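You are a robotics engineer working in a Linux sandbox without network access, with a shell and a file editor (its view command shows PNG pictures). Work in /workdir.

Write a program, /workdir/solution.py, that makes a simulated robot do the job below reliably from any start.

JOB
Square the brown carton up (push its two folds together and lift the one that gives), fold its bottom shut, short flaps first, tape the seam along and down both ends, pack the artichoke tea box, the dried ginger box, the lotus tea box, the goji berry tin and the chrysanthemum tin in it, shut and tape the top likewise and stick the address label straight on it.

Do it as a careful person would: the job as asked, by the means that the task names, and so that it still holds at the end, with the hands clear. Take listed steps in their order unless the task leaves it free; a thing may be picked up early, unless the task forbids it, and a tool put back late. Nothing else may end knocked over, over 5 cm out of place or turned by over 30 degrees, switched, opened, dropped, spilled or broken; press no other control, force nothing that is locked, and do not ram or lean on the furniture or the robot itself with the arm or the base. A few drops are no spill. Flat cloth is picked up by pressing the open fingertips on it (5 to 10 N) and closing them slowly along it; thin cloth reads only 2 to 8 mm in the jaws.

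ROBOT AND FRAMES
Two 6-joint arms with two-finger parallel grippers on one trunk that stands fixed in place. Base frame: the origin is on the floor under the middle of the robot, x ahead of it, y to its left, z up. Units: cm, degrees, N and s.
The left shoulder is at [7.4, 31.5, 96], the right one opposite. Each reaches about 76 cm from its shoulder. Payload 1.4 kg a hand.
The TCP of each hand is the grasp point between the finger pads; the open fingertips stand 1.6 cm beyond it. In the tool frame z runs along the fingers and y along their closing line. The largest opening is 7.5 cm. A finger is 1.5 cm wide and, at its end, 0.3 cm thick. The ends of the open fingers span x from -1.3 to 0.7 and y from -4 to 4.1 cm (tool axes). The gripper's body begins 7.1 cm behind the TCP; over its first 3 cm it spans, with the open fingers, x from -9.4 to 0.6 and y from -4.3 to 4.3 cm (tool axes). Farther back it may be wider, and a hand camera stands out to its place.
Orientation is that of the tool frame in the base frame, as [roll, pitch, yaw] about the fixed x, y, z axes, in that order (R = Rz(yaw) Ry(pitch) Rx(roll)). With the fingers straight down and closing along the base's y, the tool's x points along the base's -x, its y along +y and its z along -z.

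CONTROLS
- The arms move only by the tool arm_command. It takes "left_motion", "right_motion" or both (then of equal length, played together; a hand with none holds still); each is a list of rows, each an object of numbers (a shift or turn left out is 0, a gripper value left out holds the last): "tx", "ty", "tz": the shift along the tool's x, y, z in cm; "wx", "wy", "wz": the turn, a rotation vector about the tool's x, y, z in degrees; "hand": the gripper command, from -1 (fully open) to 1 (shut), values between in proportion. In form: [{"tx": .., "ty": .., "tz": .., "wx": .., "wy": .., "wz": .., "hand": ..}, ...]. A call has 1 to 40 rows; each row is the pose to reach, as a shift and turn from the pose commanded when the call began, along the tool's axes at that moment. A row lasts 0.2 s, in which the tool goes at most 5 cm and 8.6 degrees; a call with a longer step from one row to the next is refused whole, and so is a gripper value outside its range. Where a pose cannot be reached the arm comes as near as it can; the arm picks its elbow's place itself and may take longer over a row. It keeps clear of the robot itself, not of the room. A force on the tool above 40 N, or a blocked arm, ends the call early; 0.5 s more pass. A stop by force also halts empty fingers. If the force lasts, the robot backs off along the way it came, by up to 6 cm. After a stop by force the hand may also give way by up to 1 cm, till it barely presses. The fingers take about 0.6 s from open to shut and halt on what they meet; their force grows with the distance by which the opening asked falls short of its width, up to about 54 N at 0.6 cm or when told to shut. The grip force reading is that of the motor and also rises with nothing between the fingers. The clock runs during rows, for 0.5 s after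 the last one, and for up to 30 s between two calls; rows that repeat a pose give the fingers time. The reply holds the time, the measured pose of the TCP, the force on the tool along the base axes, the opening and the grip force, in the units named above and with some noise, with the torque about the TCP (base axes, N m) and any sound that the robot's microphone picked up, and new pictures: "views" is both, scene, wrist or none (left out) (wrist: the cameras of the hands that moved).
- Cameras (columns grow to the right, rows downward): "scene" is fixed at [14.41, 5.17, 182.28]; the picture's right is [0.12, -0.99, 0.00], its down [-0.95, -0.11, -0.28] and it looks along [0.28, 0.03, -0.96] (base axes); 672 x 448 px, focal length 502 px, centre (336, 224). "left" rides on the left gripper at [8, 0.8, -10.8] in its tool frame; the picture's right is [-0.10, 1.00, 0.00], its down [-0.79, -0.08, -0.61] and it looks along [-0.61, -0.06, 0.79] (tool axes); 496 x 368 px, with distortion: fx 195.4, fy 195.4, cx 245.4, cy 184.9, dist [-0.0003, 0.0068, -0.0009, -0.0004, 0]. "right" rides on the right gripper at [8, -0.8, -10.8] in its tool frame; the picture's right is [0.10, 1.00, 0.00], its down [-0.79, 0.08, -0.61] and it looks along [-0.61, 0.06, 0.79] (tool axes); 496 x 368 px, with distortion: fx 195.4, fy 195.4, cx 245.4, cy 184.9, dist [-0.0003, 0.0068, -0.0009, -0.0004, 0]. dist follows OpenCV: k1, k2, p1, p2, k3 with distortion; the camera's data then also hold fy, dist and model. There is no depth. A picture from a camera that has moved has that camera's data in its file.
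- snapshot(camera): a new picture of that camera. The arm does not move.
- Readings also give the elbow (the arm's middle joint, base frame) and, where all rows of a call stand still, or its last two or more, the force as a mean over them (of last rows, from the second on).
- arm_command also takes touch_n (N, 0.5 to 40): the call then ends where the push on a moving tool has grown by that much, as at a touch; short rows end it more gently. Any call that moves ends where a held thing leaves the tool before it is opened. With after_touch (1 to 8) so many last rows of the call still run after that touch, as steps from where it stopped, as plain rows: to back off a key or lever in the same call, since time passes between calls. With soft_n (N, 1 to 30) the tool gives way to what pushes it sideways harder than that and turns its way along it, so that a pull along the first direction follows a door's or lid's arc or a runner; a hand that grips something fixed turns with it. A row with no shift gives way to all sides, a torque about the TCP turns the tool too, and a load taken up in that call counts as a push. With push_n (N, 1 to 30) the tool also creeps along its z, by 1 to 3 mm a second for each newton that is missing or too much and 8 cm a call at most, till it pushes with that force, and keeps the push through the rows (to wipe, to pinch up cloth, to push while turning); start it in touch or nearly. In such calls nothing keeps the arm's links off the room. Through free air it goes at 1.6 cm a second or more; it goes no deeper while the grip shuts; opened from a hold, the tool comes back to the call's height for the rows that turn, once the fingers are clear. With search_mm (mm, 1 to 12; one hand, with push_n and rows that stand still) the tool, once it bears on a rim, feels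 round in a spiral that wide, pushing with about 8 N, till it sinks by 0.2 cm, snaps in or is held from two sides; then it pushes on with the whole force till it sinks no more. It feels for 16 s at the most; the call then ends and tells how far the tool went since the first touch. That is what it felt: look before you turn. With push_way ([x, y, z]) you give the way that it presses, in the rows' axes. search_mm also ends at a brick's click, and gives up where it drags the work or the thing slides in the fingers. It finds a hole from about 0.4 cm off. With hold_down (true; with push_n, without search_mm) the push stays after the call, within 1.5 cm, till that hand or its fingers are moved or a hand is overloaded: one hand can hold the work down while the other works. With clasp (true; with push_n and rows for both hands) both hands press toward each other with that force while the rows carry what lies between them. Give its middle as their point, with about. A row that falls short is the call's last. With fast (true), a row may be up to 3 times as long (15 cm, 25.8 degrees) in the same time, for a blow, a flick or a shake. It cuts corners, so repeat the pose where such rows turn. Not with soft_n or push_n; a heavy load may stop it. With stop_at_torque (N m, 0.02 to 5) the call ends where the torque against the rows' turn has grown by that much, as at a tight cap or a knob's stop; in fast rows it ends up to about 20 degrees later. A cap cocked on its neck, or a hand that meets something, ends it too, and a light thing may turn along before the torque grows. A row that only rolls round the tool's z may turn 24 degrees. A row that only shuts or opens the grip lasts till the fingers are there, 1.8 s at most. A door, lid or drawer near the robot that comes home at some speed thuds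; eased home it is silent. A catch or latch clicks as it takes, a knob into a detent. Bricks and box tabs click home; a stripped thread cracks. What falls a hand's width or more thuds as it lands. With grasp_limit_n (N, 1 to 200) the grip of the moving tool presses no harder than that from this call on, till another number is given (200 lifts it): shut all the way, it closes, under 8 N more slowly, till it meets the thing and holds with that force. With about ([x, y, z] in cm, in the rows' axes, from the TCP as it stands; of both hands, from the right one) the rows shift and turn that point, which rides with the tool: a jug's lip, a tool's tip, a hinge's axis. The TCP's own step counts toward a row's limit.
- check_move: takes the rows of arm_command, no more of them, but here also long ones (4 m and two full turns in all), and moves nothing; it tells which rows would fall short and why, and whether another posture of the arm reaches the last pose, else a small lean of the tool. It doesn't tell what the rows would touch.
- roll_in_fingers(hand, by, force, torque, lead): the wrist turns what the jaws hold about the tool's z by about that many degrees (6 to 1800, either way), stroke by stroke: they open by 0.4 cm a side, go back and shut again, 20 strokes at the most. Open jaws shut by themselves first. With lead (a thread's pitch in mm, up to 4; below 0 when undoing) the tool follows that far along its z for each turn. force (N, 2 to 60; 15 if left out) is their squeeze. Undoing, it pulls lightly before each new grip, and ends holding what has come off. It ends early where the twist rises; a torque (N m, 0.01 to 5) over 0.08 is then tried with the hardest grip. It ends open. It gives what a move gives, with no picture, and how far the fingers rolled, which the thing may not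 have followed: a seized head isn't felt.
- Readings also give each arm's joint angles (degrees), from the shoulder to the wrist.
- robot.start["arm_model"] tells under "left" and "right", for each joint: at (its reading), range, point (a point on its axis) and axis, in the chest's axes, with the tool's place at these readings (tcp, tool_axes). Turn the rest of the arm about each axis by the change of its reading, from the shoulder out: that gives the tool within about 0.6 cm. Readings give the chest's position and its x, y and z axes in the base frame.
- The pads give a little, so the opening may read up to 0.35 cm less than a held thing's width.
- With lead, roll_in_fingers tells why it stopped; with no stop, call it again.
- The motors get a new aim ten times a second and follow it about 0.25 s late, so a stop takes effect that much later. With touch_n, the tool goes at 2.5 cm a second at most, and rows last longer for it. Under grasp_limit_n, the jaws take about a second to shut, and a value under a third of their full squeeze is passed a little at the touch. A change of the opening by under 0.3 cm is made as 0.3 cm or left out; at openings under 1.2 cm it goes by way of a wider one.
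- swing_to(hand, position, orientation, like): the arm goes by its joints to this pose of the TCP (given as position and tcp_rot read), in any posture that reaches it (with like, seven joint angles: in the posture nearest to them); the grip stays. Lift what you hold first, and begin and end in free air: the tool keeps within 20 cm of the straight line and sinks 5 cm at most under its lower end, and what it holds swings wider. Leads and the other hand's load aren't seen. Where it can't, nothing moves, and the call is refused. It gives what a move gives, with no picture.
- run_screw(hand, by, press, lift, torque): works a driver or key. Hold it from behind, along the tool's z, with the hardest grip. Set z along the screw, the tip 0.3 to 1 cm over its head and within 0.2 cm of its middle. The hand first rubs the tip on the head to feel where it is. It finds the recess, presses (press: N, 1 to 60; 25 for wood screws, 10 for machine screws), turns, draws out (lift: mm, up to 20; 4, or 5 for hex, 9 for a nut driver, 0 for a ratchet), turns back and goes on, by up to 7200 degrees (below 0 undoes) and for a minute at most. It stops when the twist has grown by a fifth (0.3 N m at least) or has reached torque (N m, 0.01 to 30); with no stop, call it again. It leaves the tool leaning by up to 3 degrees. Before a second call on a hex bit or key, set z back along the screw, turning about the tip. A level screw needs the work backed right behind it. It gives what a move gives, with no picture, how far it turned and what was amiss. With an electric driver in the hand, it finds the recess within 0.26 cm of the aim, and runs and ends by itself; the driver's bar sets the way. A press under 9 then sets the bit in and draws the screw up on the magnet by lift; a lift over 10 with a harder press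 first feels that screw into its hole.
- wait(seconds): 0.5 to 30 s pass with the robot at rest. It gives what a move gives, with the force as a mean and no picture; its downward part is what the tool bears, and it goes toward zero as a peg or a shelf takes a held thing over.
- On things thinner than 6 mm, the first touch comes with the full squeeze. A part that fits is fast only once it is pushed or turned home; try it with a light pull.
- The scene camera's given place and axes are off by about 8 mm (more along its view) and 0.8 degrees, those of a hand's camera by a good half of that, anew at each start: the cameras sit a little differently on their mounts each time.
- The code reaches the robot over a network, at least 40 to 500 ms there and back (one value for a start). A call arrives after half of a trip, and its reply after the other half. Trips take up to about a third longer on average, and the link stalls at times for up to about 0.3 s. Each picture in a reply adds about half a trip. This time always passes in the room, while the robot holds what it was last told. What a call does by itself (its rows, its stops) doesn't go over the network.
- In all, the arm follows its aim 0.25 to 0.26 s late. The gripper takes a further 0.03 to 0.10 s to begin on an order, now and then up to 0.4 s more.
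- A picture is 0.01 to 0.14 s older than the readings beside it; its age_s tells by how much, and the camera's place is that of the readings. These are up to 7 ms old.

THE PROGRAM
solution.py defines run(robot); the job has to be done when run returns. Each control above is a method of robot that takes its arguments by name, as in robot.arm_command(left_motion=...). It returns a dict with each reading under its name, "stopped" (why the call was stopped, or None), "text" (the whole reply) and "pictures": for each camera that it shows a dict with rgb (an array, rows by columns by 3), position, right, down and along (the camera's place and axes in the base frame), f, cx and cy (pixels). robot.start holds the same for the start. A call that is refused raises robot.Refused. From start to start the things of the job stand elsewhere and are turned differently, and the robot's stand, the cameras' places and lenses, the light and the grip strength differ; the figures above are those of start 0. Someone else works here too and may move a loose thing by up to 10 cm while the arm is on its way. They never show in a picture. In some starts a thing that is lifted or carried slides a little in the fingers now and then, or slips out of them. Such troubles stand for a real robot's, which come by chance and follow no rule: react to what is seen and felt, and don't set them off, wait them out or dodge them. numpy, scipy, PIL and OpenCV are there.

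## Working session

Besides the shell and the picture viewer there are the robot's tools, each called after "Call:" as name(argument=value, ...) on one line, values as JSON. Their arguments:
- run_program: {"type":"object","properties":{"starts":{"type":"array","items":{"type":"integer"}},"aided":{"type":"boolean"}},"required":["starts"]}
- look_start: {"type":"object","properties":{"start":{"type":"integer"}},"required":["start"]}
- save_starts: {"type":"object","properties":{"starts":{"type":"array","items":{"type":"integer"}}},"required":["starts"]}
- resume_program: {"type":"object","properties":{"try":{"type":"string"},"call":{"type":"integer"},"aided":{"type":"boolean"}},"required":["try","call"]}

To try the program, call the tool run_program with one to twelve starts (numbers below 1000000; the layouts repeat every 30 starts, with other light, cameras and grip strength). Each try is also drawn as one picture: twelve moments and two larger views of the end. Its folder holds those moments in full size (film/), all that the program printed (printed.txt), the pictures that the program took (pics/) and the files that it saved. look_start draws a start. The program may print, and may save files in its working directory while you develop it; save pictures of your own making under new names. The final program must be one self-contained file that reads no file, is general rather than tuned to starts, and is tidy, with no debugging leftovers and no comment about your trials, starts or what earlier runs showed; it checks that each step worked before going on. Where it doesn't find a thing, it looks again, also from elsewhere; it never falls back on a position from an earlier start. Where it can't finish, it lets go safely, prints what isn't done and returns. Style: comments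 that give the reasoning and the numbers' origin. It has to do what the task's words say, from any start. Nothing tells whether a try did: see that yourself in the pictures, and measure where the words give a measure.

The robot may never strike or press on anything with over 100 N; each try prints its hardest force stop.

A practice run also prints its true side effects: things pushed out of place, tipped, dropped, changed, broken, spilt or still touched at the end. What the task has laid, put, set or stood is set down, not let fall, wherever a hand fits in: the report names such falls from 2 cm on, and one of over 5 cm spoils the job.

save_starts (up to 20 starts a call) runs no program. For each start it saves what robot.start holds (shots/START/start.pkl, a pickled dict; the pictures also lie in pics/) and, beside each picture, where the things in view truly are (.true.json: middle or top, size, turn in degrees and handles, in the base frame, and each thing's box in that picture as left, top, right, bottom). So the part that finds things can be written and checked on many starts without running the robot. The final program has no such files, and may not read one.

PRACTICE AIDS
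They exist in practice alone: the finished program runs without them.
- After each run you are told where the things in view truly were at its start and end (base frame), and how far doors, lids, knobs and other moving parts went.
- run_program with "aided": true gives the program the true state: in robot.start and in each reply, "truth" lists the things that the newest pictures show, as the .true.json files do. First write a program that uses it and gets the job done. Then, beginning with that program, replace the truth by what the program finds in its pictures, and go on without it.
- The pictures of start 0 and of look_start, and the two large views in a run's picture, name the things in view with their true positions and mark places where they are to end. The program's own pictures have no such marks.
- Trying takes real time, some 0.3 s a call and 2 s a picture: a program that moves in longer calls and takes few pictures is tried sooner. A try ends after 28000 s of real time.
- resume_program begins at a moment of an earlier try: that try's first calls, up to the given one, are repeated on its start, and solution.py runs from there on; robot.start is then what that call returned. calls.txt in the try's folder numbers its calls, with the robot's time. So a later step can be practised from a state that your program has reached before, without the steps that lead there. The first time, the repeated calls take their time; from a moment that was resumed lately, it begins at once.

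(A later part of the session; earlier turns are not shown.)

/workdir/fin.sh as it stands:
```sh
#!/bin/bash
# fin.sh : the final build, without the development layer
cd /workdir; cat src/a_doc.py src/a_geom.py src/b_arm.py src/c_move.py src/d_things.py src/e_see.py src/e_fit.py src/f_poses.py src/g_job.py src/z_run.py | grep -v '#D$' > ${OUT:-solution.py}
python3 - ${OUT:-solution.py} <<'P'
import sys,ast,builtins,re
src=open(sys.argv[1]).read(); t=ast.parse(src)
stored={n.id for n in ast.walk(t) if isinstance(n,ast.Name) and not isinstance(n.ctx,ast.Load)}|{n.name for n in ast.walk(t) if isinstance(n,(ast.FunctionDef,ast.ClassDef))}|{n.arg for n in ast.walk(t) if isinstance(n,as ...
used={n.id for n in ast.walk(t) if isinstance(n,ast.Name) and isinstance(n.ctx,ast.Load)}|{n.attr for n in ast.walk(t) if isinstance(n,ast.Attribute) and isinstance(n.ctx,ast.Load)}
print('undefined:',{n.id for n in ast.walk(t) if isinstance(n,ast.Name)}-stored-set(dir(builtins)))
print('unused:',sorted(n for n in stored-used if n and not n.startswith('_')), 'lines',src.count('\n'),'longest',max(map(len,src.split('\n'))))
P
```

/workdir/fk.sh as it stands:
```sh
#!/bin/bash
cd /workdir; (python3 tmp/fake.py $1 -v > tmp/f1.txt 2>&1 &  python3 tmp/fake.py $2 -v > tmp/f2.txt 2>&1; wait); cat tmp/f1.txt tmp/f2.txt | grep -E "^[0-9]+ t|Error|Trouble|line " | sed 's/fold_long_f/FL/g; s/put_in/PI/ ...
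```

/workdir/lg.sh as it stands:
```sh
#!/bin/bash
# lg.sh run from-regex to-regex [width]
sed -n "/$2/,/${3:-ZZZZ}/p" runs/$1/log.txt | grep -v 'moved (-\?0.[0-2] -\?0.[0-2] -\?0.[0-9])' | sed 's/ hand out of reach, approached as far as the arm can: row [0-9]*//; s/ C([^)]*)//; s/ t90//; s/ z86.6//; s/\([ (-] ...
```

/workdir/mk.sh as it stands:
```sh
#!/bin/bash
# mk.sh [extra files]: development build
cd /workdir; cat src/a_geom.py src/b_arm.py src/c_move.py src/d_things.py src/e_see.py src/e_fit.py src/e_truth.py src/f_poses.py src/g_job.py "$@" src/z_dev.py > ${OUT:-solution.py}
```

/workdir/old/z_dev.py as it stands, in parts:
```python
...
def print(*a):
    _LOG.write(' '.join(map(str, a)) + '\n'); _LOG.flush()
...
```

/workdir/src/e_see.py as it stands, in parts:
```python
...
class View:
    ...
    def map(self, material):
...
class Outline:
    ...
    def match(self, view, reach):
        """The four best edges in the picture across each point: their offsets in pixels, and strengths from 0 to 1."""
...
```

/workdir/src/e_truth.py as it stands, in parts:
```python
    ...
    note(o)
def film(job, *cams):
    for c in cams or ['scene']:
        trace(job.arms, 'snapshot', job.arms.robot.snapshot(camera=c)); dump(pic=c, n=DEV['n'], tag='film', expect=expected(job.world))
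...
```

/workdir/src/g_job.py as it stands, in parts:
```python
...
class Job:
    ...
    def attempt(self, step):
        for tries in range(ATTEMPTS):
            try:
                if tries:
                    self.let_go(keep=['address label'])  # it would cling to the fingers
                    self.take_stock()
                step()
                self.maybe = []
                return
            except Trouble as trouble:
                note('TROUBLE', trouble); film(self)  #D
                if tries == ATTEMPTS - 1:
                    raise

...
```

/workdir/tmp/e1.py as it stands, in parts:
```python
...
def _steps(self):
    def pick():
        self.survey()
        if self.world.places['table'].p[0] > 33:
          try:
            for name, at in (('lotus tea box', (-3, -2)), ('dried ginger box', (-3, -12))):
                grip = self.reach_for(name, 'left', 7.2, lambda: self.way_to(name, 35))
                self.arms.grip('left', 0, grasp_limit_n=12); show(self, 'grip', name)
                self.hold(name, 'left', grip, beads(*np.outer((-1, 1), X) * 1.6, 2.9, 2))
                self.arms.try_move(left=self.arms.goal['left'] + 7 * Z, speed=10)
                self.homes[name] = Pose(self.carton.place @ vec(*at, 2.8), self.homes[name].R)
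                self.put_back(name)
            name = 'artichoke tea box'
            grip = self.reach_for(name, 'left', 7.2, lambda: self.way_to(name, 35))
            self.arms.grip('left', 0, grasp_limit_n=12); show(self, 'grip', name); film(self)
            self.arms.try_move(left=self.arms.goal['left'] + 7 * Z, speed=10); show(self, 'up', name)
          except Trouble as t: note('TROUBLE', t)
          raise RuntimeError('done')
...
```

Call:
run_program(starts=[78,62,73,81], aided=true)

```text
start 78: the program ran to its end; ended at 74 s after 40 calls; force stops 0; side effects: hp ginger is still touched; picture: runs/037_start78/film.png
truly, at the start (base frame, cm): brown carton middle [48.4, -0.9, 74.2], turned -85.0 degrees; artichoke tea box middle [70.0, 31.5, 76.8], turned -90.0 degrees; brown carton inside top [44.0, -1.3, 81.8], turned -85.0 degrees; dried ginger box middle [62.6, 31.5, 76.8], turned -90.0 degrees; lotus tea box middle [55.2, 31.5, 76.8], turned -90.0 degrees; goji berry tin middle [67.8, 20.7, 76.8], turned -90.0 degrees; chrysanthemum tin middle [57.8, 20.7, 76.8], turned -90.0 degrees; address label middle [56.6, -35.2, 81.5], turned -116.0 degrees; brown carton front bottom flap middle [39.6, -1.7, 74.2], turned to 0.0 degrees (shut 90.0, open 0.0); brown carton left bottom flap middle [39.7, 1.8, 74.8], turned to 0.0 degrees (shut 90.0, open 0.0); brown carton back bottom flap middle [40.9, -16.6, 75.1], turned to 0.0 degrees (shut 90.0, open 0.0); brown carton left wall middle [48.1, 2.6, 74.8], turned to 2.0 degrees (shut 90.0, open 0.0); brown carton back wall middle [49.8, -15.9, 75.1], turned to 178.0 degrees (shut 90.0, open 0.0); red tape gun middle [44.3, 29.0, 76.9], turned -90.0 degrees; brown carton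 left top flap middle [56.6, 3.3, 74.8], turned to 0.0 degrees (shut 90.0, open 0.0); brown carton front top flap middle [57.3, -0.2, 74.2], turned to 0.0 degrees (shut 90.0, open 0.0)
truly, at the end (base frame, cm): artichoke tea box middle [70.0, 31.5, 76.8], turned -90.0 degrees; brown carton inside top [44.0, -1.3, 81.8], turned -85.0 degrees; dried ginger box middle [45.0, -17.0, 80.7], turned -89.0 degrees; lotus tea box middle [45.6, -9.5, 77.3], turned -89.0 degrees; goji berry tin middle [67.8, 20.7, 76.8], turned -90.0 degrees; chrysanthemum tin middle [57.8, 20.7, 76.8], turned -90.0 degrees; address label middle [56.6, -35.2, 81.5], turned -116.0 degrees; brown carton back bottom flap middle [40.9, -16.6, 75.1], turned to 0.0 degrees (shut 90.0, open 0.0); brown carton right bottom flap middle [41.6, -20.1, 74.4], turned to -0.0 degrees (shut 90.0, open 0.0); brown carton back wall middle [49.8, -15.9, 75.1], turned to 178.0 degrees (shut 90.0, open 0.0); brown carton back top flap middle [58.6, -15.1, 75.1], turned to 0.0 degrees (shut 90.0, open 0.0); brown carton front bottom flap middle [39.6, -1.7, 74.2], turned to 0.0 degrees (shut 90.0, open 0.0); brown carton left bottom flap middle [39.7, 1.8, 74.8], turned to 0.0 degrees (shut 90.0, open 0.0); brown carton left wall middle [48.1, 2.6, 74.8], turned to 2.0 degrees (shut 90.0, open 0.0); brown carton front top flap middle [57.3, -0.2, 74.2], turned to 0.0 degrees (shut 90.0, open 0.0); label feeder middle [58.9, -36.3, 77.7], turned -116.0 degrees
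truly, parts that move: brown carton front bottom flap turns from 90 (shut) to 0 (open) degrees: 0 at the start, 0 to 0 on the way, 0 at the end; brown carton left bottom flap turns from 90 (shut) to 0 (open) degrees: 0 at the start, 0 to 0 on the way, 0 at the end; brown carton back bottom flap turns from 90 (shut) to 0 (open) degrees: 0 at the start, 0 to 0 on the way, 0 at the end; brown carton left wall turns from 90 (shut) to 0 (open) degrees: 2 at the start, 2 to 2 on the way, 2 at the end; brown carton back wall turns from 90 (shut) to 0 (open) degrees: 178 at the start, 178 to 178 on the way, 178 at the end; brown carton left top flap turns from 90 (shut) to 0 (open) degrees: 0 at the start, 0 to 0 on the way, 0 at the end; brown carton front top flap turns from 90 (shut) to 0 (open) degrees: 0 at the start, 0 to 0 on the way, 0 at the end; brown carton right bottom flap turns from 90 (shut) to 0 (open) degrees: -0 at the start, -0 to -0 on the way, -0 at the end

start 62: the program ran to its end; ended at 144 s after 99 calls; force stops 0; side effects: none; picture: runs/037_start62/film.png
truly, at the start (base frame, cm): brown carton middle [41.8, 1.0, 74.2], turned -90.0 degrees; artichoke tea box middle [49.6, 37.0, 76.8], turned -5.0 degrees; brown carton inside top [37.3, 1.0, 81.8], turned -90.0 degrees; dried ginger box middle [49.0, 29.6, 76.8], turned -5.0 degrees; lotus tea box middle [48.4, 22.2, 76.8], turned -5.0 degrees; goji berry tin middle [60.2, 33.9, 76.8], turned -5.0 degrees; chrysanthemum tin middle [59.4, 23.9, 76.8], turned -5.0 degrees; address label middle [52.7, -31.5, 81.5], turned -90.0 degrees; red tape gun middle [34.3, 29.0, 76.9], turned -90.0 degrees; brown carton right bottom flap middle [33.3, -17.5, 74.4], turned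 to -0.0 degrees (shut 90.0, open 0.0); label feeder middle [55.3, -31.5, 77.7], turned -90.0 degrees; brown carton right wall middle [41.8, -17.5, 74.4], turned to 2.0 degrees (shut 90.0, open 0.0); brown carton back bottom flap middle [32.9, -14.0, 75.1], turned to 0.0 degrees (shut 90.0, open 0.0); herb order board middle [54.0, 29.4, 74.4], turned -5.0 degrees; brown carton left bottom flap middle [33.3, 4.5, 74.8], turned to 0.0 degrees (shut 90.0, open 0.0); brown carton left wall middle [41.8, 4.5, 74.8], turned to 2.0 degrees (shut 90.0, open 0.0)
truly, at the end (base frame, cm): brown carton middle [39.1, 4.1, 86.6], turned -128.0 degrees; artichoke tea box middle [49.6, 37.0, 76.8], turned -5.0 degrees; brown carton inside top [45.1, -0.7, 91.1], turned -128.0 degrees; dried ginger box middle [49.0, 29.6, 76.8], turned -5.0 degrees; lotus tea box middle [48.4, 22.2, 76.8], turned -5.0 degrees; goji berry tin middle [60.2, 33.9, 76.8], turned -5.0 degrees; chrysanthemum tin middle [59.4, 23.9, 76.8], turned -5.0 degrees; address label middle [52.7, -31.5, 81.5], turned -90.0 degrees; brown carton left bottom flap middle [49.7, 5.3, 92.8], turned to 66.9 degrees (shut 90.0, open 0.0); brown carton right bottom flap middle [40.3, -6.8, 92.8], turned to 66.7 degrees (shut 90.0, open 0.0); brown carton front bottom flap middle [39.0, 4.1, 95.5], turned to -1.1 degrees (shut 90.0, open 0.0); brown carton back bottom flap middle [51.2, -5.9, 95.5], turned to -5.2 degrees (shut 90.0, open 0.0); brown carton left wall middle [52.0, 8.0, 86.6], turned to 88.8 degrees (shut 90.0, open 0.0); brown carton right wall middle [38.1, -9.6, 86.6], turned to 88.8 degrees (shut 90.0, open 0.0); brown carton back wall middle [51.0, -5.7, 86.6], turned to 91.2 degrees (shut 90.0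, open 0.0); brown carton left top flap middle [51.9, 7.9, 78.2], turned to 1.2 degrees (shut 90.0, open 0.0)
truly, parts that move: brown carton right bottom flap turns from 90 (shut) to 0 (open) degrees: -0 at the start, -1.3 to 130.4 on the way, 66.7 at the end; brown carton right wall turns from 90 (shut) to 0 (open) degrees: 2 at the start, 2 to 135 on the way, 88.8 at the end; brown carton back bottom flap turns from 90 (shut) to 0 (open) degrees: 0 at the start, -21.8 to 1.4 on the way, -5.2 at the end; brown carton left bottom flap turns from 90 (shut) to 0 (open) degrees: 0 at the start, 0 to 130.4 on the way, 66.9 at the end; brown carton left wall turns from 90 (shut) to 0 (open) degrees: 2 at the start, 2 to 122.9 on the way, 88.8 at the end; brown carton back wall turns from 90 (shut) to 0 (open) degrees: 178 at the start, 45 to 178 on the way, 91.2 at the end; brown carton back top flap turns from 90 (shut) to 0 (open) degrees: 0 at the start, 0 to 2 on the way, 1.5 at the end; brown carton left top flap turns from 90 (shut) to 0 (open) degrees: 0 at the start, 0 to 1.6 on the way, 1.2 at the end

start 73: the program ran to its end; ended at 182 s after 129 calls; force stops 0; side effects: none; picture: runs/037_start73/film.png
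truly, at the start (base frame, cm): brown carton middle [31.6, 4.8, 74.2], turned -83.0 degrees; artichoke tea box middle [55.3, 35.0, 76.8], turned -91.0 degrees; brown carton inside top [27.2, 4.2, 81.8], turned -83.0 degrees; dried ginger box middle [47.9, 35.1, 76.8], turned -91.0 degrees; lotus tea box middle [40.5, 35.2, 76.8], turned -91.0 degrees; goji berry tin middle [52.9, 24.3, 76.8], turned -91.0 degrees; chrysanthemum tin middle [42.9, 24.4, 76.8], turned -91.0 degrees; address label middle [45.8, -30.6, 81.5], turned -83.0 degrees; red tape gun middle [29.3, 34.0, 76.9], turned -90.0 degrees; brown carton front bottom flap middle [22.8, 3.7, 74.2], turned to 0.0 degrees (shut 90.0, open 0.0); brown carton left bottom flap middle [22.7, 7.2, 74.8], turned to 0.0 degrees (shut 90.0, open 0.0); brown carton left wall middle [31.2, 8.3, 74.8], turned to 2.0 degrees (shut 90.0, open 0.0); brown carton back bottom flap middle [24.7, -11.2, 75.1], turned to 0.0 degrees (shut 90.0, open 0.0); brown carton back wall middle [33.5, -10.1, 75.1], turned to 178.0 degrees (shut 90.0, open 0.0); brown carton front top flap middle [40.4, 5.9, 74.2], turned to 0.0 degrees (shut 90.0, open 0.0); brown carton left top flap middle [39.6, 9.4, 74.8], turned to 0.0 degrees (shut 90.0, open 0.0)
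truly, at the end (base frame, cm): brown carton middle [36.9, 4.5, 86.6], turned -123.0 degrees; artichoke tea box middle [55.3, 35.0, 76.8], turned -91.0 degrees; brown carton inside top [43.4, 0.4, 91.1], turned -123.0 degrees; dried ginger box middle [47.9, 35.1, 76.8], turned -91.0 degrees; lotus tea box middle [40.5, 35.2, 76.8], turned -91.0 degrees; goji berry tin middle [52.9, 24.3, 76.8], turned -91.0 degrees; chrysanthemum tin middle [42.9, 24.4, 76.8], turned -91.0 degrees; address label middle [45.8, -30.6, 81.5], turned -83.0 degrees; brown carton right bottom flap middle [39.2, -6.1, 92.7], turned to 69.0 degrees (shut 90.0, open 0.0); brown carton left bottom flap middle [47.5, 6.8, 92.9], turned to 66.2 degrees (shut 90.0, open 0.0); brown carton front bottom flap middle [36.9, 4.5, 95.5], turned to -0.1 degrees (shut 90.0, open 0.0); brown carton back bottom flap middle [50.1, -4.0, 95.5], turned to -5.5 degrees (shut 90.0, open 0.0); brown carton right wall middle [37.3, -9.1, 86.6], turned to 89.9 degrees (shut 90.0, open 0.0); brown carton left wall middle [49.4, 9.8, 86.6], turned to 89.9 degrees (shut 90.0, open 0.0); brown carton back wall middle [49.8, -3.8, 86.6], turned to 90.1 degrees (shut 90.0, open 0.0); brown carton left top flap middle [49.4, 9.7, 78.2], turned to 1.1 degrees (shut 90.0, open 0.0)
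truly, parts that move: brown carton front bottom flap turns from 90 (shut) to 0 (open) degrees: 0 at the start, -0.1 to 0.5 on the way, -0.1 at the end; brown carton left bottom flap turns from 90 (shut) to 0 (open) degrees: 0 at the start, -0.4 to 128.2 on the way, 66.2 at the end; brown carton left wall turns from 90 (shut) to 0 (open) degrees: 2 at the start, 2 to 123.4 on the way, 89.9 at the end; brown carton back bottom flap turns from 90 (shut) to 0 (open) degrees: 0 at the start, -21.2 to 1.2 on the way, -5.5 at the end; brown carton back wall turns from 90 (shut) to 0 (open) degrees: 178 at the start, 45 to 178 on the way, 90.1 at the end; brown carton front top flap turns from 90 (shut) to 0 (open) degrees: 0 at the start, -0.3 to 1.1 on the way, 0.2 at the end; brown carton left top flap turns from 90 (shut) to 0 (open) degrees: 0 at the start, 0 to 2 on the way, 1.1 at the end; brown carton right bottom flap turns from 90 (shut) to 0 (open) degrees: -0 at the start, -0 to 133.2 on the way, 69 at the end

start 81: the program ran to its end; ended at 188 s after 129 calls; force stops 0; side effects: none; picture: runs/037_start81/film.png
truly, at the start (base frame, cm): brown carton middle [36.4, 4.1, 74.2], turned -84.0 degrees; artichoke tea box middle [55.0, 36.5, 76.8], turned -90.0 degrees; brown carton inside top [32.0, 3.7, 81.8], turned -84.0 degrees; dried ginger box middle [47.6, 36.5, 76.8], turned -90.0 degrees; lotus tea box middle [40.2, 36.5, 76.8], turned -90.0 degrees; goji berry tin middle [52.8, 25.7, 76.8], turned -90.0 degrees; chrysanthemum tin middle [42.8, 25.7, 76.8], turned -90.0 degrees; address label middle [44.5, -27.7, 81.5], turned -93.0 degrees; label feeder middle [47.1, -27.8, 77.7], turned -93.0 degrees; brown carton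 right bottom flap middle [29.8, -15.2, 74.4], turned to -0.0 degrees (shut 90.0, open 0.0); red tape gun middle [29.3, 34.0, 76.9], turned -90.0 degrees; brown carton right wall middle [38.2, -14.3, 74.4], turned to 2.0 degrees (shut 90.0, open 0.0); brown carton back bottom flap middle [29.1, -11.7, 75.1], turned to 0.0 degrees (shut 90.0, open 0.0); brown carton back wall middle [37.9, -10.8, 75.1], turned to 178.0 degrees (shut 90.0, open 0.0); brown carton back top flap middle [46.7, -9.9, 75.1], turned to 0.0 degrees (shut 90.0, open 0.0); blue napkin middle [65.1, -37.8, 75.8], its own corners [[69.7, -37.8, 74.1], [69.7, -45.5, 76.3], [58.4, -31.6, 74.1], [67.3, -28.6, 74.1]], 19% lying open
truly, at the end (base frame, cm): brown carton middle [35.8, 4.5, 86.6], turned -120.0 degrees; artichoke tea box middle [55.0, 36.5, 76.8], turned -90.0 degrees; brown carton inside top [42.5, 0.7, 91.1], turned -120.0 degrees; dried ginger box middle [47.6, 36.5, 76.8], turned -90.0 degrees; lotus tea box middle [40.2, 36.5, 76.8], turned -90.0 degrees; goji berry tin middle [52.8, 25.7, 76.8], turned -90.0 degrees; chrysanthemum tin middle [42.8, 25.7, 76.8], turned -90.0 degrees; address label middle [44.5, -27.7, 81.5], turned -93.0 degrees; brown carton left bottom flap middle [46.3, 7.3, 92.8], turned to 66.9 degrees (shut 90.0, open 0.0); brown carton right bottom flap middle [38.7, -6.0, 92.8], turned to 67.6 degrees (shut 90.0, open 0.0); brown carton front bottom flap middle [35.9, 4.5, 95.5], turned to 0.3 degrees (shut 90.0, open 0.0); brown carton back bottom flap middle [49.4, -3.4, 95.5], turned to -5.3 degrees (shut 90.0, open 0.0); brown carton right wall middle [36.9, -9.0, 86.6], turned to 89.4 degrees (shut 90.0, open 0.0); brown carton left wall middle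 [48.1, 10.3, 86.6], turned to 89.4 degrees (shut 90.0, open 0.0); brown carton back wall middle [49.1, -3.3, 86.6], turned to 90.6 degrees (shut 90.0, open 0.0); brown carton right top flap middle [36.9, -9.0, 78.2], turned to 0.0 degrees (shut 90.0, open 0.0)
truly, parts that move: brown carton right bottom flap turns from 90 (shut) to 0 (open) degrees: -0 at the start, -1.7 to 130.4 on the way, 67.6 at the end; brown carton right wall turns from 90 (shut) to 0 (open) degrees: 2 at the start, 2 to 135 on the way, 89.4 at the end; brown carton back bottom flap turns from 90 (shut) to 0 (open) degrees: 0 at the start, -21.5 to 1.2 on the way, -5.3 at the end; brown carton back wall turns from 90 (shut) to 0 (open) degrees: 178 at the start, 45 to 178 on the way, 90.6 at the end; brown carton back top flap turns from 90 (shut) to 0 (open) degrees: 0 at the start, 0 to 1.6 on the way, 1.6 at the end; brown carton left bottom flap turns from 90 (shut) to 0 (open) degrees: 0 at the start, 0 to 128.3 on the way, 66.9 at the end; brown carton left wall turns from 90 (shut) to 0 (open) degrees: 2 at the start, 2 to 127.5 on the way, 89.4 at the end; brown carton left top flap turns from 90 (shut) to 0 (open) degrees: 0 at the start, 0 to 2.7 on the way, 1.1 at the end
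```

```bash
cd /workdir; ./lg.sh 037_start78 'grasp dried' '' 200 | head -20; for s in 62 73 81; do ./lg.sh 037_start$s 'rolled left' '' 110 | sed -E 's/ D\([^)]*\)//; s/see carton//' | grep -v "^==" ; done
```

```text
grasp dried ginger box [ 0 20] ease 1.1
25  see dried  q0.63/50 1/3 (63.8 31.7 76.8 -90.4) D(-1.2 -.2 .0 .4)
26 round |l(-.1 .1 .3) w7.16 D(-1.2 .0 .1) t0 (15.7 38.6 2.8) y-5 t0 bw=178
28  see dried  q0.60/47 1/3 (63.7 31.7 76.8 -91.9) D(-1.1 -.2 .0 1.9)
31 grip |l(.3 .1 .7) w5.05 D(-1.2 .1 .1) t0 (16.5 38.7 3.1) y-6 t7 bw=178
   >> 33  left (row 14: the arm is stretched; short by 1.9 cm and .0 degrees)
   >> 36  left (row 2: the arm is stretched; short by .8 cm and .0 degrees)
   >> 39  left (row 2: the arm is stretched; short by .7 cm and .0 degrees)
TROUBLE an arm cannot get where it has to go
Traceback (most recent call last):
  File "solution.py", line 2477, in run
    note('== %d %s: call %d, clock %.0f, cpu %.1f' % (k, name, DEV['n'], r['clock'], time.process_time() - t0)); job.attempt(step)
                                                                                                                 ~~~~~~~~~~~^^^^^^
  File "solution.py", line 1549, in attempt
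    step()
    ~~~~^^
  File "solution.py", line 2428, in pick
    raise RuntimeError('done')
RuntimeError: done

73 rolled left |l(-.1 -.1 .5) w0.26 rbf=16 bbf=-5 lbf=40 bw=95
80   q0.72/335  (43.6 1.0 -33.7) sh85 f[0,17,-4,14] rbf=16 bbf=-5 lbf=17 bw=95
82 pinched |l(-.1 0 .4) w0.26 rbf=16 bbf=-5 lbf=17 bw=95
89   q0.75/343  (45.0 .4 -37.3) sh89 f[0,17,-4,15] rbf=16 bbf=-5 lbf=17
93   q0.73/360  (45.0 .4 -37.4) sh89 f[0,18,-4,16] rbf=16 bbf=-5 lbf=17
95 short45 |l(0 .6 .1) |r(-.1 -.3 -.2) rbf=43 bbf=-5 lbf=40 (4.6 4.1)
96 short85 |l(0 .5 -.2) |r(-.1 -.1 .1) rbf=84 bbf=-5 lbf=92 (4.4 4.3)
97 short126 |l(-.1 .6 .3) |r(.0 -.3 0) rbf=130 bbf=-5 lbf=130 (4.2 4.1)
103 rolled left |l(0 -.3 .3) w0.25 lbf=39 bbf=-6 bw=94 rbf=16
110   q0.81/278  (42.7 .6 -30.1) sh87 f[-1,16,-5,16] lbf=17 bbf=-6 bw=94 rbf=16
112 pinched |l(-.1 .1 .3) w0.25 lbf=16 bbf=-6 rbf=16
119   q0.77/287  (43.5 .2 -33.7) sh91 f[-1,15,-5,16] lbf=16 bbf=-6 rbf=16
123   q0.74/437  (43.5 .2 -33.4) sh90 f[-1,17,-5,15] lbf=16 bbf=-6 rbf=16
125 short45 |l(-.2 .3 -.1) |r(-.1 -.3 -.2) lbf=44 bbf=-6 rbf=46 (4.2 4.1)
126 short85 |l(-.1 .3 -.2) |r(-.1 -.4 .1) bbf=-6 rbf=87 (4.0 4.3)
127 short126 |l(-.1 .4 .0) |r(-.2 -.4 -.1) lbf=128 bbf=-6 rbf=133 (3.7 3.9)
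103 rolled left |l(-.1 0 .2) w0.24 rbf=16 bbf=-5 lbf=39
110   q0.71/333  (42.0 1.1 -27.5) sh86 f[-1,17,-4,16] rbf=16 bbf=-5 lbf=17
112 pinched |l(.0 -.1 .3) w0.24 rbf=16 bbf=-5 lbf=17
119   q0.72/350  (43.0 .7 -31.0) sh90 f[-1,18,-5,16] rbf=16 bbf=-5 lbf=17
123   q0.70/405  (43.0 .6 -30.6) sh90 f[-2,18,-4,16] rbf=16 bbf=-5 lbf=17
125 short45 |l(-.3 .2 -.1) |r(-.1 -.2 -.1) rbf=44 bbf=-5 lbf=44 (4.1 4.1)
126 short85 |l(-.2 .2 0) |r(-.1 0 .1) rbf=84 bbf=-5 (4.1 4.2)
127 short126 |l(-.2 .3 .1) |r(.0 -.2 -.1) rbf=130 bbf=-5 lbf=128 (4.0 3.9)
```

```bash
cd /workdir && sed -i "s/(-3, -2))/(-8, 9))/; s/(-3, -12))/(-3, -1))/" tmp/e1.py && ./mk.sh tmp/e1.py
```

```text
(no output)
```

Call:
run_program(starts=[78], aided=true)

```text
start 78: the program ran to its end; ended at 161 s after 84 calls; force stops 0; side effects: hp tea is still touched; lotus tea box was let fall 3 cm into its place; picture: runs/038_start78/film.png
truly, at the start (base frame, cm): brown carton middle [48.4, -0.9, 74.2], turned -85.0 degrees; artichoke tea box middle [70.0, 31.5, 76.8], turned -90.0 degrees; brown carton inside top [44.0, -1.3, 81.8], turned -85.0 degrees; dried ginger box middle [62.6, 31.5, 76.8], turned -90.0 degrees; lotus tea box middle [55.2, 31.5, 76.8], turned -90.0 degrees; goji berry tin middle [67.8, 20.7, 76.8], turned -90.0 degrees; chrysanthemum tin middle [57.8, 20.7, 76.8], turned -90.0 degrees; address label middle [56.6, -35.2, 81.5], turned -116.0 degrees; brown carton front bottom flap middle [39.6, -1.7, 74.2], turned to 0.0 degrees (shut 90.0, open 0.0); brown carton left bottom flap middle [39.7, 1.8, 74.8], turned to 0.0 degrees (shut 90.0, open 0.0); brown carton back bottom flap middle [40.9, -16.6, 75.1], turned to 0.0 degrees (shut 90.0, open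 0.0); brown carton left wall middle [48.1, 2.6, 74.8], turned to 2.0 degrees (shut 90.0, open 0.0); brown carton back wall middle [49.8, -15.9, 75.1], turned to 178.0 degrees (shut 90.0, open 0.0); red tape gun middle [44.3, 29.0, 76.9], turned -90.0 degrees; brown carton left top flap middle [56.6, 3.3, 74.8], turned to 0.0 degrees (shut 90.0, open 0.0); brown carton front top flap middle [57.3, -0.2, 74.2], turned to 0.0 degrees (shut 90.0, open 0.0)
truly, at the end (base frame, cm): brown carton middle [48.2, -1.0, 74.2], turned -85.0 degrees; artichoke tea box middle [63.8, 31.1, 81.9], turned -61.0 degrees; brown carton inside top [43.8, -1.4, 81.8], turned -85.0 degrees; dried ginger box middle [56.9, 30.4, 76.8], turned -85.0 degrees; lotus tea box middle [52.2, 31.0, 76.8], turned -85.0 degrees; goji berry tin middle [67.8, 20.7, 76.8], turned -90.0 degrees; chrysanthemum tin middle [57.8, 20.7, 76.8], turned -90.0 degrees; address label middle [56.6, -35.2, 81.5], turned -116.0 degrees; herb order board middle [62.8, 26.5, 74.4], turned -90.0 degrees; red tape gun middle [44.2, 29.0, 76.9], turned -90.0 degrees; orange baby t-shirt middle [85.0, 33.7, 77.2], its own corners (two of the hem, then the upper outer ends) [[79.8, 30.3, 74.2], [83.5, 32.3, 74.2], [93.1, 28.7, 74.6], [81.3, 42.7, 74.1]], the middle of its top edge [93.0, 38.5, 74.7], 25% lying open; brown carton left top flap middle [56.4, 3.3, 74.8], turned to 0.0 degrees (shut 90.0, open 0.0); brown carton front top flap middle [57.1, -0.2, 74.2], turned to 0.0 degrees (shut 90.0, open 0.0); brown carton left wall middle [47.9, 2.5, 74.8], turned to 2.0 degrees (shut 90.0, open 0.0); brown carton right bottom flap middle [41.4, -20.2, 74.4], turned to -0.0 degrees (shut 90.0, open 0.0); brown carton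 back bottom flap middle [40.7, -16.7, 75.1], turned to 0.0 degrees (shut 90.0, open 0.0)
truly, parts that move: brown carton front bottom flap turns from 90 (shut) to 0 (open) degrees: 0 at the start, 0 to 0 on the way, 0 at the end; brown carton left bottom flap turns from 90 (shut) to 0 (open) degrees: 0 at the start, 0 to 0 on the way, 0 at the end; brown carton back bottom flap turns from 90 (shut) to 0 (open) degrees: 0 at the start, 0 to 0 on the way, 0 at the end; brown carton left wall turns from 90 (shut) to 0 (open) degrees: 2 at the start, 2 to 2 on the way, 2 at the end; brown carton back wall turns from 90 (shut) to 0 (open) degrees: 178 at the start, 178 to 178 on the way, 178 at the end; brown carton left top flap turns from 90 (shut) to 0 (open) degrees: 0 at the start, 0 to 0 on the way, 0 at the end; brown carton front top flap turns from 90 (shut) to 0 (open) degrees: 0 at the start, 0 to 0 on the way, 0 at the end; brown carton right bottom flap turns from 90 (shut) to 0 (open) degrees: -0 at the start, -0 to -0 on the way, -0 at the end
```

```bash
cd /workdir; ./lg.sh 038_start78 'grasp artich' 'Traceback' 200 | head -30
```

```text
grasp artichoke tea box [0 0] ease -1.3
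hook artichoke tea box [ .9  1.1  .1  1.2 -.7  1.2 -1.5  1.1]
46  see artich q0.70/49 1/3 (71.1 31.7 76.8 -90.2) D(-1.1 -.2 .0 .2)
47 round |l(0 -.1 .5) D(-1.2 .0 .1) t0 (23.0 38.0 2.8) y-5 t0 bw=178
49  see artich q0.57/50 0/3 (71.1 31.7 76.8 -90.2) D(-1.1 -.2 .0 .2)
50 drawn |l(-.2 -.1 -.6) D(-1.2 .1 .1) t0 (14.7 38.1 2.8) y-1 t0 bw=178
55  see artich q0.46/45 0/3 (62.3 31.0 76.8 -90.2) D(-.6 -.1 .0 4.2)
grasp artichoke tea box [ 0 15] ease 1.5
58  see artich q0.84/50 0/3 (62.8 31.0 76.8 -87.1) D(-1.1 -.1 .0 1.1)
59 round |l(.4 -.2 4.0) w7.23 D(-1.4 .0 .2) t0 (16.0 37.9 2.8) y0 t0 bw=178
64  see artich q0.62/40 1/3 (64.2 30.8 76.8 -85.7) D(-1.2 -.1 .0 .7)
grasp artichoke tea box [20 10] ease 2.3
67  see artich q0.70/44 1/3 (64.2 30.9 76.8 -84.4) D(-1.2 -.2 .0 -.6)
68 round |l(1.3 -.1 1.9) w7.23 D(-1.3 .0 .2) t0 (16.9 38.0 2.8) y6 t0 bw=178
73  see artich q0.68/39 1/3 (65.0 31.0 76.8 -79.0) D(-1.2 -.1 .0 .0)
grasp artichoke tea box [20 10] ease 2.4
76  see artich q0.66/43 0/3 (65.1 31.0 76.8 -78.7) D(-1.3 -.1 .0 -.3)
77 round |l(.3 0 .9) w7.23 D(-1.3 .1 .2) t0 (17.0 38.0 2.8) y7 t0 bw=178
79  see artich q0.71/46 0/3 (65.2 31.1 76.8 -79.6) D(-1.3 -.2 .0 1.6)
82 grip |l(.4 -.1 .7) w4.92 D(-1.3 .1 .2) t0 (17.4 38.3 2.9) y21 t1 bw=178
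84 up |l(-.4 -.2 -.9) w4.55 D(-1.3 .1 .2) t0 (16.9 38.2 7.9) y24 t6 bw=178
Traceback (most recent call last):
```

```bash
cd /workdir && ./lg.sh 038_start78 'grasp lotus' 'grasp artich' 170 | head -30
```

```text
grasp lotus tea box [10  0] ease .6
8  see lotus  q0.91/45  (56.3 31.8 76.8 -89.2) D(-1.1 -.3 .0 -.8)
9 round |l(.1 .3 .4) w7.23 D(-1.2 0 .1) t0 (8.3 39.2 2.8) y-5 t0 bw=178
11  see lotus  q0.92/49  (56.4 31.7 76.8 -89.6) D(-1.2 -.2 .0 -.4)
14 grip |l(.0 .1 -.1) w4.75 D(-1.3 0 .1) t0 (8.5 39.2 2.8) y0 t0 bw=178
   >> 15 stopped in row 4 (left hand): the held thing left the tool; the commanded pose is now the measured one
23  see lotus  q0.00/0 1/3 NO q0.00   (41.6 .0 76.8 -89.6) D(13.5 31.1 .0 13.6)
grasp dried ginger box [ 0 20] ease 1.1
26  see dried  q0.67/50 0/3 (63.8 31.7 76.8 -90.4) D(-1.2 -.2 .0 .4)
27 round |l(.0 .0 .4) w7.19 D(-1.3 .0 .1) t0 (15.6 38.6 2.8) y-5 t0 bw=178
29  see dried  q0.64/47 1/3 (63.7 31.7 76.8 -92.2) D(-1.1 -.2 .0 2.2)
32 grip |l(.2 .1 .5) w5.25 D(-1.3 .0 .1) t0 (16.3 38.5 2.9) y-5 t3 bw=178
   >> 34 stopped in row 1 (left hand): the held thing left the tool; the commanded pose is now the measured one
43  see dried  q0.00/0 0/3 NO q0.00   (47.4 -9.5 76.8 -92.2) D(16.1 40.9 .0 1.2)
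grasp artichoke tea box [0 0] ease -1.3
```

```bash
cd /workdir && python3 - <<'E'
import glob,re,collections
rows=[]
for f in sorted(glob.glob('runs/03[1-8]_start*/log.txt')):
    L=open(f).read().split('\n'); o=[]
    for i,l in enumerate(L):
        m=re.match(r'\d+ grip \|l\S* \S+ \S+ w([\d.]+)',l)
        if m:
            nxt=' '.join(L[i+1:i+3]); o.append(m[1]+('*' if 'left the tool' in nxt or 'slipped' in nxt else ''))
    g=sum('gun has slipped' in l for l in L)
    if o: print(f[5:17].split('/')[0],' '.join(o),'gun*'*g)
E
```

```text
031_start0 4.49 5.14 4.69 5.14 5.10 4.72 
031_start1 4.67 5.12 4.51 5.15 4.58* 4.54 
031_start13 4.51 5.14 4.51 5.14 4.62 
031_start17 4.61 5.09 4.50 5.10 4.54 
031_start18 4.69 5.87 5.15 5.52 
031_start21 4.51 5.16 4.48 5.13 4.70 
031_start24 4.51 5.12 4.51 5.04 5.10 4.56 
031_start26 4.50 5.11 4.54 5.00 4.81* 
031_start4 4.69 3.99* 5.05 4.49 5.12 4.55 
031_start7 4.50 5.14 4.50 5.10 4.61 
033_start35 5.72 5.67 4.78 5.42 4.83 
033_start41 5.74 5.48 5.16 5.71 4.58 
033_start45 5.75* 5.85* 5.92* 5.13 5.41 4.83 5.30 4.79* 
033_start48 5.44 5.68* 5.66 
034_start11 4.68 5.15 4.68 5.11 4.72 
034_start13 4.59 5.14 4.48 5.14 4.62 
034_start17 4.51 5.15 4.62 5.15 4.61 
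034_start2 4.69* 4.69 4.52 4.55 
034_start21 4.67 5.16 4.67 5.16 4.70 
034_start22 4.64 5.17 4.51 5.15 4.69 
034_start23 4.52 5.35 4.69 5.15 4.62 
034_start24 4.54 5.15 4.54 5.15 4.54 
034_start3 4.49 5.17 4.49 5.17 4.62* 4.69 
034_start7 4.50 5.14 4.69 5.12 4.74 
035_start60 4.53 5.13 4.53 5.17 4.53 
035_start64 4.57 5.17 4.52 5.17 4.68 
035_start65 4.51 5.15 4.51 5.15 4.73 
035_start66 4.69 5.17 4.51 5.15 4.69 
035_start69 4.51 5.18 4.66 5.14 4.59 
035_start71 4.55 5.14 4.55 5.14 4.58 
035_start73 5.15 5.27 4.71 5.18 4.56 
035_start76 4.65 5.15 4.63 5.17 4.86 
035_start78 4.69* 4.49 5.31 5.18 5.31 gun*
035_start81 4.62 5.13 4.66 5.13 4.62 
035_start85 4.51 5.56 4.72 5.18 4.87 
036_start78 4.75 5.35 4.49 4.49 4.49 4.49 
037_start78 4.75 5.05 
038_start78 4.75* 5.25* 4.92 
```

```bash
cd /workdir && python3 - <<'E'
import glob,re,json
for run in ('035_start78','035_start66','035_start81','034_start2','034_start3'):
    D={x['n']:x['r'] for x in map(json.loads,open('runs/%s/dat.jsonl'%run)) if 'r' in x and 'left_width' in x['r']}
    for l in open('runs/%s/log.txt'%run):
        m=re.match(r'(\d+) grip \|l\S* \S+ \S+ w(4[\d.]+).* (y\S+ t\d+)',l)
        if m:
            n=int(m[1]); print(run,m[3],' '.join('%s%.2f/%.0f'%('|'*(k==n+1),D[k]['left_width'],D[k]['left_grip_force']) for k in range(n-3,n+9) if k in D))
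E
```

```text
035_start78 y42 t0 4.72/10 4.69/8 |1.82/0 0.07/0 0.07/0 0.07/0 0.07/0
035_start78 y51 t0 5.38/0 4.49/11 4.49/12 |4.49/11 4.49/12 4.49/11 4.49/11
035_start66 y35 t0 5.70/0 4.69/10 4.69/10 |4.69/10 4.69/10 4.69/10 4.69/10
035_start66 y34 t0 5.37/0 4.51/13 4.51/13 |4.51/13 4.51/13 4.51/12 4.51/12
035_start66 y29 t0 5.36/0 4.69/10 4.69/10 |4.69/11 4.69/10 4.67/10 4.67/10
035_start81 y32 t0 5.30/0 4.62/11 4.62/11 |4.62/11 4.62/11 4.62/11 4.59/9
035_start81 y33 t0 5.51/0 4.66/8 4.66/7 |4.66/8 4.66/8 4.66/8 4.59/10
035_start81 y22 t0 4.79/3 4.62/8 4.62/8 |4.62/8 4.62/8 4.62/8 4.62/8
034_start2 y-69 t0 5.68/0 4.69/9 4.69/8 |1.55/0 0.00/42 0.00/42 0.00/42 0.00/42
034_start2 y-49 t0 5.12/0 4.69/8 4.69/8 |4.65/7 4.59/12 4.59/12 4.59/11
034_start2 y-78 t0 5.38/0 4.52/14 4.52/13 |4.52/14 4.52/14 4.52/14 4.52/13
034_start2 y-63 t0 5.61/0 4.55/8 4.55/8 |4.55/8 4.55/8 4.55/7 4.55/8
034_start3 y32 t0 4.52/14 4.49/13 |4.49/12 4.49/12 4.49/13 4.52/12
034_start3 y32 t0 5.37/0 4.49/13 4.49/13 |4.49/13 4.49/13 4.49/13 4.49/13
034_start3 y24 t1 4.66/13 4.62/10 |4.42/0 1.12/0 0.00/5 0.00/5 0.00/6
034_start3 y19 t1 4.69/8 4.69/7 |4.59/12 4.59/12 4.59/12 4.56/11
```

```bash
cd /workdir && sed -i "s/^def film(job, \*cams):/def film(job, *cams, always=False):\n    if not always and not globals().get('FILM'): return/" src/e_truth.py && sed -i "s/note('TROUBLE', trouble); film(self)  #D/note('TROUBLE', trouble); film(self, always=True)  #D/" src/g_job.py && OUT=tmp/final.py ./fin.sh && ./mk.sh tmp/x.py && cat tmp/x.py && timeout 550 ./fk.sh 7:9 19:21 220; df -h /workdir | tail -1
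```

```text
undefined: set()
unused: ['run'] lines 2305 longest 165
LIMIT=1300
7 t731 E 0.2 0.7 1.0 1.0 1.6 0.7 1.0 G 0.7 2.1 1.0 2.2 1.5 2.6 approachT:r.24x84x5=0.2 PF:l.11x11x6=-0.1 PF:r.24x84x5=0.2 PF:r.11x8x0=-0.4 PF:r.12x12x8=-0.7 overbend:l.11x11x6=-0.1 overbend:l.5x5x4=0.1 run_gun:arms=1.2 b
8 t748 E 2.9 3.0 1.0 1.0 1.9 1.0 1.0 G 0.5 1.8 1.0 1.9 1.8 5.9 run_gun:arms=1.2 brace:arms=1.2 reach_for:l.11x11x6=0.0 approachT:l.j4=3.8 reach_forT:l.j4=3.8 PI:l.5x5x4=-0.4 stick_label:arms=2.3
19 t733 E 2.7 3.0 1.0 1.0 1.8 1.0 1.0 G 0.8 1.7 1.0 2.0 1.7 2.9 run_gun:arms=1.2 brace:arms=1.2 reach_for:l.11x11x6=0.3 reach_for:l.8x5x4=0.4 approachT:l.j4=3.8 PI:l.5x5x4=-0.3 stick_label:arms=2.3
20 t748 E 2.1 1.8 1.0 1.0 1.9 1.0 1.0 G 0.7 2.0 0.9 2.1 1.5 5.1 run_gun:arms=1.2 brace:arms=1.2 reach_for:l.11x11x6=0.2 reach_for:l.8x5x4=0.4 reach_forT:l.j4=3.7 approachT:l.j4=3.8 PI:l.5x5x4=-0.3 stick_label:arms=2.3
/dev/vda        252G  2.3G   79G   3% /
```

Call:
run_program(starts=[108,92,91,93,97,98,100,102,104,105,109,110], aided=true)

```text
start 108: the program ran to its end; ended at 945 s after 470 calls; force stops 0; side effects: none; picture: runs/039_start108/film.png
truly, at the start (base frame, cm): brown carton middle [48.4, -0.9, 74.2], turned -85.0 degrees; artichoke tea box middle [70.0, 31.5, 76.8], turned -90.0 degrees; brown carton inside top [44.0, -1.3, 81.8], turned -85.0 degrees; dried ginger box middle [62.6, 31.5, 76.8], turned -90.0 degrees; lotus tea box middle [55.2, 31.5, 76.8], turned -90.0 degrees; goji berry tin middle [67.8, 20.7, 76.8], turned -90.0 degrees; chrysanthemum tin middle [57.8, 20.7, 76.8], turned -90.0 degrees; address label middle [56.6, -35.2, 81.5], turned -116.0 degrees; brown carton front bottom flap middle [39.6, -1.7, 74.2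], turned to 0.0 degrees (shut 90.0, open 0.0); brown carton left bottom flap middle [39.7, 1.8, 74.8], turned to 0.0 degrees (shut 90.0, open 0.0); brown carton back bottom flap middle [40.9, -16.6, 75.1], turned to 0.0 degrees (shut 90.0, open 0.0); brown carton left wall middle [48.1, 2.6, 74.8], turned to 2.0 degrees (shut 90.0, open 0.0); brown carton back wall middle [49.8, -15.9, 75.1], turned to 178.0 degrees (shut 90.0, open 0.0); brown carton left top flap middle [56.6, 3.3, 74.8], turned to 0.0 degrees (shut 90.0, open 0.0); brown carton front top flap middle [57.3, -0.2, 74.2], turned to 0.0 degrees (shut 90.0, open 0.0); brown carton back top flap middle [58.6, -15.1, 75.1], turned to 0.0 degrees (shut 90.0, open 0.0)
truly, at the end (base frame, cm): brown carton middle [52.2, -2.7, 79.2], turned -128.0 degrees; address label middle [48.7, 0.4, 84.5], turned -38.0 degrees; red tape gun middle [44.3, 29.4, 76.9], turned -90.0 degrees; brown carton right wall middle [39.2, -6.8, 79.2], turned to 89.5 degrees (shut 90.0, open 0.0); brown carton right top flap middle [41.5, -3.8, 83.9], turned to 90.0 degrees (shut 90.0, open 0.0); brown carton back wall middle [40.0, 6.7, 79.2], turned to 90.5 degrees (shut 90.0, open 0.0); brown carton back top flap middle [43.0, 4.4, 84.3], turned to 90.2 degrees (shut 90.0, open 0.0); label feeder middle [58.9, -36.3, 77.7], turned -116.0 degrees; brown carton left top flap middle [50.7, 7.8, 83.9], turned to 90.0 degrees (shut 90.0, open 0.0); brown carton left wall middle [53.0, 10.8, 79.2], turned to 89.5 degrees (shut 90.0, open 0.0)
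truly, parts that move: brown carton front bottom flap turns from 90 (shut) to 0 (open) degrees: 0 at the start, -0.8 to 90.3 on the way, 90 at the end; brown carton left bottom flap turns from 90 (shut) to 0 (open) degrees: 0 at the start, 0 to 127.4 on the way, 89.7 at the end; brown carton back bottom flap turns from 90 (shut) to 0 (open) degrees: 0 at the start, -20.5 to 90.3 on the way, 90 at the end; brown carton left wall turns from 90 (shut) to 0 (open) degrees: 2 at the start, 2 to 107.7 on the way, 89.5 at the end; brown carton back wall turns from 90 (shut) to 0 (open) degrees: 178 at the start, 45 to 178 on the way, 90.5 at the end; brown carton left top flap turns from 90 (shut) to 0 (open) degrees: 0 at the start, -1.2 to 127 on the way, 90 at the end; brown carton front top flap turns from 90 (shut) to 0 (open) degrees: 0 at the start, -17.4 to 90.3 on the way, 90.3 at the end; brown carton back top flap turns from 90 (shut) to 0 (open) degrees: 0 at the start, -0.9 to 90.3 on the way, 90.2 at the end

start 92: the program ran to its end; ended at 1102 s after 599 calls; force stops 0; side effects: none; picture: runs/039_start92/film.png
truly, at the start (base frame, cm): brown carton middle [41.8, 1.0, 74.2], turned -90.0 degrees; artichoke tea box middle [49.6, 37.0, 76.8], turned -5.0 degrees; brown carton inside top [37.3, 1.0, 81.8], turned -90.0 degrees; dried ginger box middle [49.0, 29.6, 76.8], turned -5.0 degrees; lotus tea box middle [48.4, 22.2, 76.8], turned -5.0 degrees; goji berry tin middle [60.2, 33.9, 76.8], turned -5.0 degrees; chrysanthemum tin middle [59.4, 23.9, 76.8], turned -5.0 degrees; address label middle [52.7, -31.5, 81.5], turned -90.0 degrees; brown carton right bottom flap middle [33.3, -17.5, 74.4], turned to -0.0 degrees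 (shut 90.0, open 0.0); label feeder middle [55.3, -31.5, 77.7], turned -90.0 degrees; brown carton right wall middle [41.8, -17.5, 74.4], turned to 2.0 degrees (shut 90.0, open 0.0); brown carton back bottom flap middle [32.9, -14.0, 75.1], turned to 0.0 degrees (shut 90.0, open 0.0); water cooler cool paddle middle [59.4, 59.5, 80.1], turned to -0.0 degrees (shut 0.0, open 22.0); brown carton back wall middle [41.8, -14.0, 75.1], turned to 178.0 degrees (shut 90.0, open 0.0); red tape gun middle [34.3, 29.0, 76.9], turned -90.0 degrees; brown carton back top flap middle [50.7, -14.0, 75.1], turned to 0.0 degrees (shut 90.0, open 0.0)
truly, at the end (base frame, cm): brown carton middle [49.6, -1.7, 79.2], turned -123.0 degrees; address label middle [45.9, 1.2, 84.5], turned -30.0 degrees; red tape gun middle [35.9, 29.0, 76.9], turned -90.0 degrees; brown carton left top flap middle [47.2, 8.7, 83.9], turned to 90.0 degrees (shut 90.0, open 0.0); brown carton back top flap middle [39.9, 4.6, 84.3], turned to 90.2 degrees (shut 90.0, open 0.0); brown carton back wall middle [36.7, 6.7, 79.2], turned to 90.0 degrees (shut 90.0, open 0.0); herb order board middle [54.0, 29.4, 74.4], turned -5.0 degrees; brown carton left wall middle [49.3, 11.9, 79.2], turned to 90.0 degrees (shut 90.0, open 0.0); label feeder middle [55.3, -31.5, 77.7], turned -90.0 degrees; brown carton right wall middle [37.1, -6.8, 79.2], turned to 90.0 degrees (shut 90.0, open 0.0); brown carton right top flap middle [39.2, -3.7, 83.9], turned to 90.0 degrees (shut 90.0, open 0.0); brown carton front top flap middle [46.4, 0.4, 84.3], turned to 90.3 degrees (shut 90.0, open 0.0); water cooler cool paddle middle [59.4, 59.5, 80.1], turned to -0.0 degrees (shut 0.0, open 22.0)
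truly, parts that move: brown carton right bottom flap turns from 90 (shut) to 0 (open) degrees: -0 at the start, -0 to 131.1 on the way, 89.7 at the end; brown carton right wall turns from 90 (shut) to 0 (open) degrees: 2 at the start, 2 to 135 on the way, 90 at the end; brown carton back bottom flap turns from 90 (shut) to 0 (open) degrees: 0 at the start, -22.7 to 90.3 on the way, 90 at the end; water cooler cool paddle turns from 0 (shut) to 22 (open) degrees: -0 at the start, -0 to -0 on the way, -0 at the end; brown carton back wall turns from 90 (shut) to 0 (open) degrees: 178 at the start, 45 to 178 on the way, 90 at the end; brown carton back top flap turns from 90 (shut) to 0 (open) degrees: 0 at the start, -0.8 to 90.3 on the way, 90.2 at the end; brown carton left bottom flap turns from 90 (shut) to 0 (open) degrees: 0 at the start, 0 to 129 on the way, 89.7 at the end; brown carton left wall turns from 90 (shut) to 0 (open) degrees: 2 at the start, 2 to 123 on the way, 90 at the end

start 91: the program ran to its end; ended at 849 s after 518 calls; force stops 0; side effects: none; picture: runs/039_start91/film.png
truly, at the start (base frame, cm): brown carton middle [36.8, 4.4, 74.2], turned -75.0 degrees; artichoke tea box middle [60.1, 35.8, 76.8], turned -89.0 degrees; brown carton inside top [32.5, 3.2, 81.8], turned -75.0 degrees; dried ginger box middle [52.7, 35.6, 76.8], turned -89.0 degrees; lotus tea box middle [45.3, 35.5, 76.8], turned -89.0 degrees; goji berry tin middle [58.2, 25.0, 76.8], turned -89.0 degrees; chrysanthemum tin middle [48.2, 24.7, 76.8], turned -89.0 degrees; address label middle [47.1, -29.7, 81.5], turned -127.0 degrees; label feeder middle [49.2, -31.3, 77.7], turned -127.0 degrees; brown carton right bottom flap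 middle [33.5, -15.7, 74.4], turned to -0.0 degrees (shut 90.0, open 0.0); brown carton back bottom flap middle [32.2, -12.4, 75.1], turned to 0.0 degrees (shut 90.0, open 0.0); brown carton right wall middle [41.7, -13.5, 74.4], turned to 2.0 degrees (shut 90.0, open 0.0); red tape gun middle [34.3, 34.0, 76.9], turned -90.0 degrees; brown carton back wall middle [40.8, -10.1, 75.1], turned to 178.0 degrees (shut 90.0, open 0.0); water cooler cool paddle middle [59.4, 64.5, 80.1], turned to -0.0 degrees (shut 0.0, open 22.0); brown carton back top flap middle [49.3, -7.8, 75.1], turned to 0.0 degrees (shut 90.0, open 0.0)
truly, at the end (base frame, cm): brown carton middle [48.7, 0.6, 79.2], turned -120.0 degrees; address label middle [45.0, 3.4, 84.5], turned -33.0 degrees; red tape gun middle [34.8, 34.3, 76.9], turned -90.0 degrees; label feeder middle [49.2, -31.3, 77.7], turned -127.0 degrees; brown carton left top flap middle [45.9, 11.1, 83.9], turned to 89.9 degrees (shut 90.0, open 0.0); brown carton back top flap middle [39.1, 6.9, 84.3], turned to 90.2 degrees (shut 90.0, open 0.0); brown carton back wall middle [35.8, 8.8, 79.2], turned to 88.1 degrees (shut 90.0, open 0.0); brown carton left wall middle [47.9, 14.4, 79.2], turned to 91.9 degrees (shut 90.0, open 0.0); herb order board middle [53.0, 30.6, 74.4], turned -89.0 degrees; brown carton right wall middle [36.6, -4.9, 79.2], turned to 91.9 degrees (shut 90.0, open 0.0); brown carton right top flap middle [38.6, -1.7, 83.9], turned to 89.9 degrees (shut 90.0, open 0.0); brown carton front top flap middle [45.4, 2.5, 84.3], turned to 90.2 degrees (shut 90.0, open 0.0)
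truly, parts that move: brown carton right bottom flap turns from 90 (shut) to 0 (open) degrees: -0 at the start, -0 to 132.2 on the way, 89.7 at the end; brown carton back bottom flap turns from 90 (shut) to 0 (open) degrees: 0 at the start, -20.8 to 90.3 on the way, 90 at the end; brown carton right wall turns from 90 (shut) to 0 (open) degrees: 2 at the start, 2 to 135 on the way, 91.9 at the end; brown carton back wall turns from 90 (shut) to 0 (open) degrees: 178 at the start, 45 to 178 on the way, 88.1 at the end; water cooler cool paddle turns from 0 (shut) to 22 (open) degrees: -0 at the start, -0 to -0 on the way, -0 at the end; brown carton back top flap turns from 90 (shut) to 0 (open) degrees: 0 at the start, -1.5 to 90.3 on the way, 90.2 at the end; brown carton left wall turns from 90 (shut) to 0 (open) degrees: 2 at the start, 2 to 114.8 on the way, 91.9 at the end; brown carton left top flap turns from 90 (shut) to 0 (open) degrees: 0 at the start, -3.2 to 127.3 on the way, 89.9 at the end

start 93: the program ran to its end; ended at 172 s after 103 calls; force stops 0; side effects: none; picture: runs/039_start93/film.png
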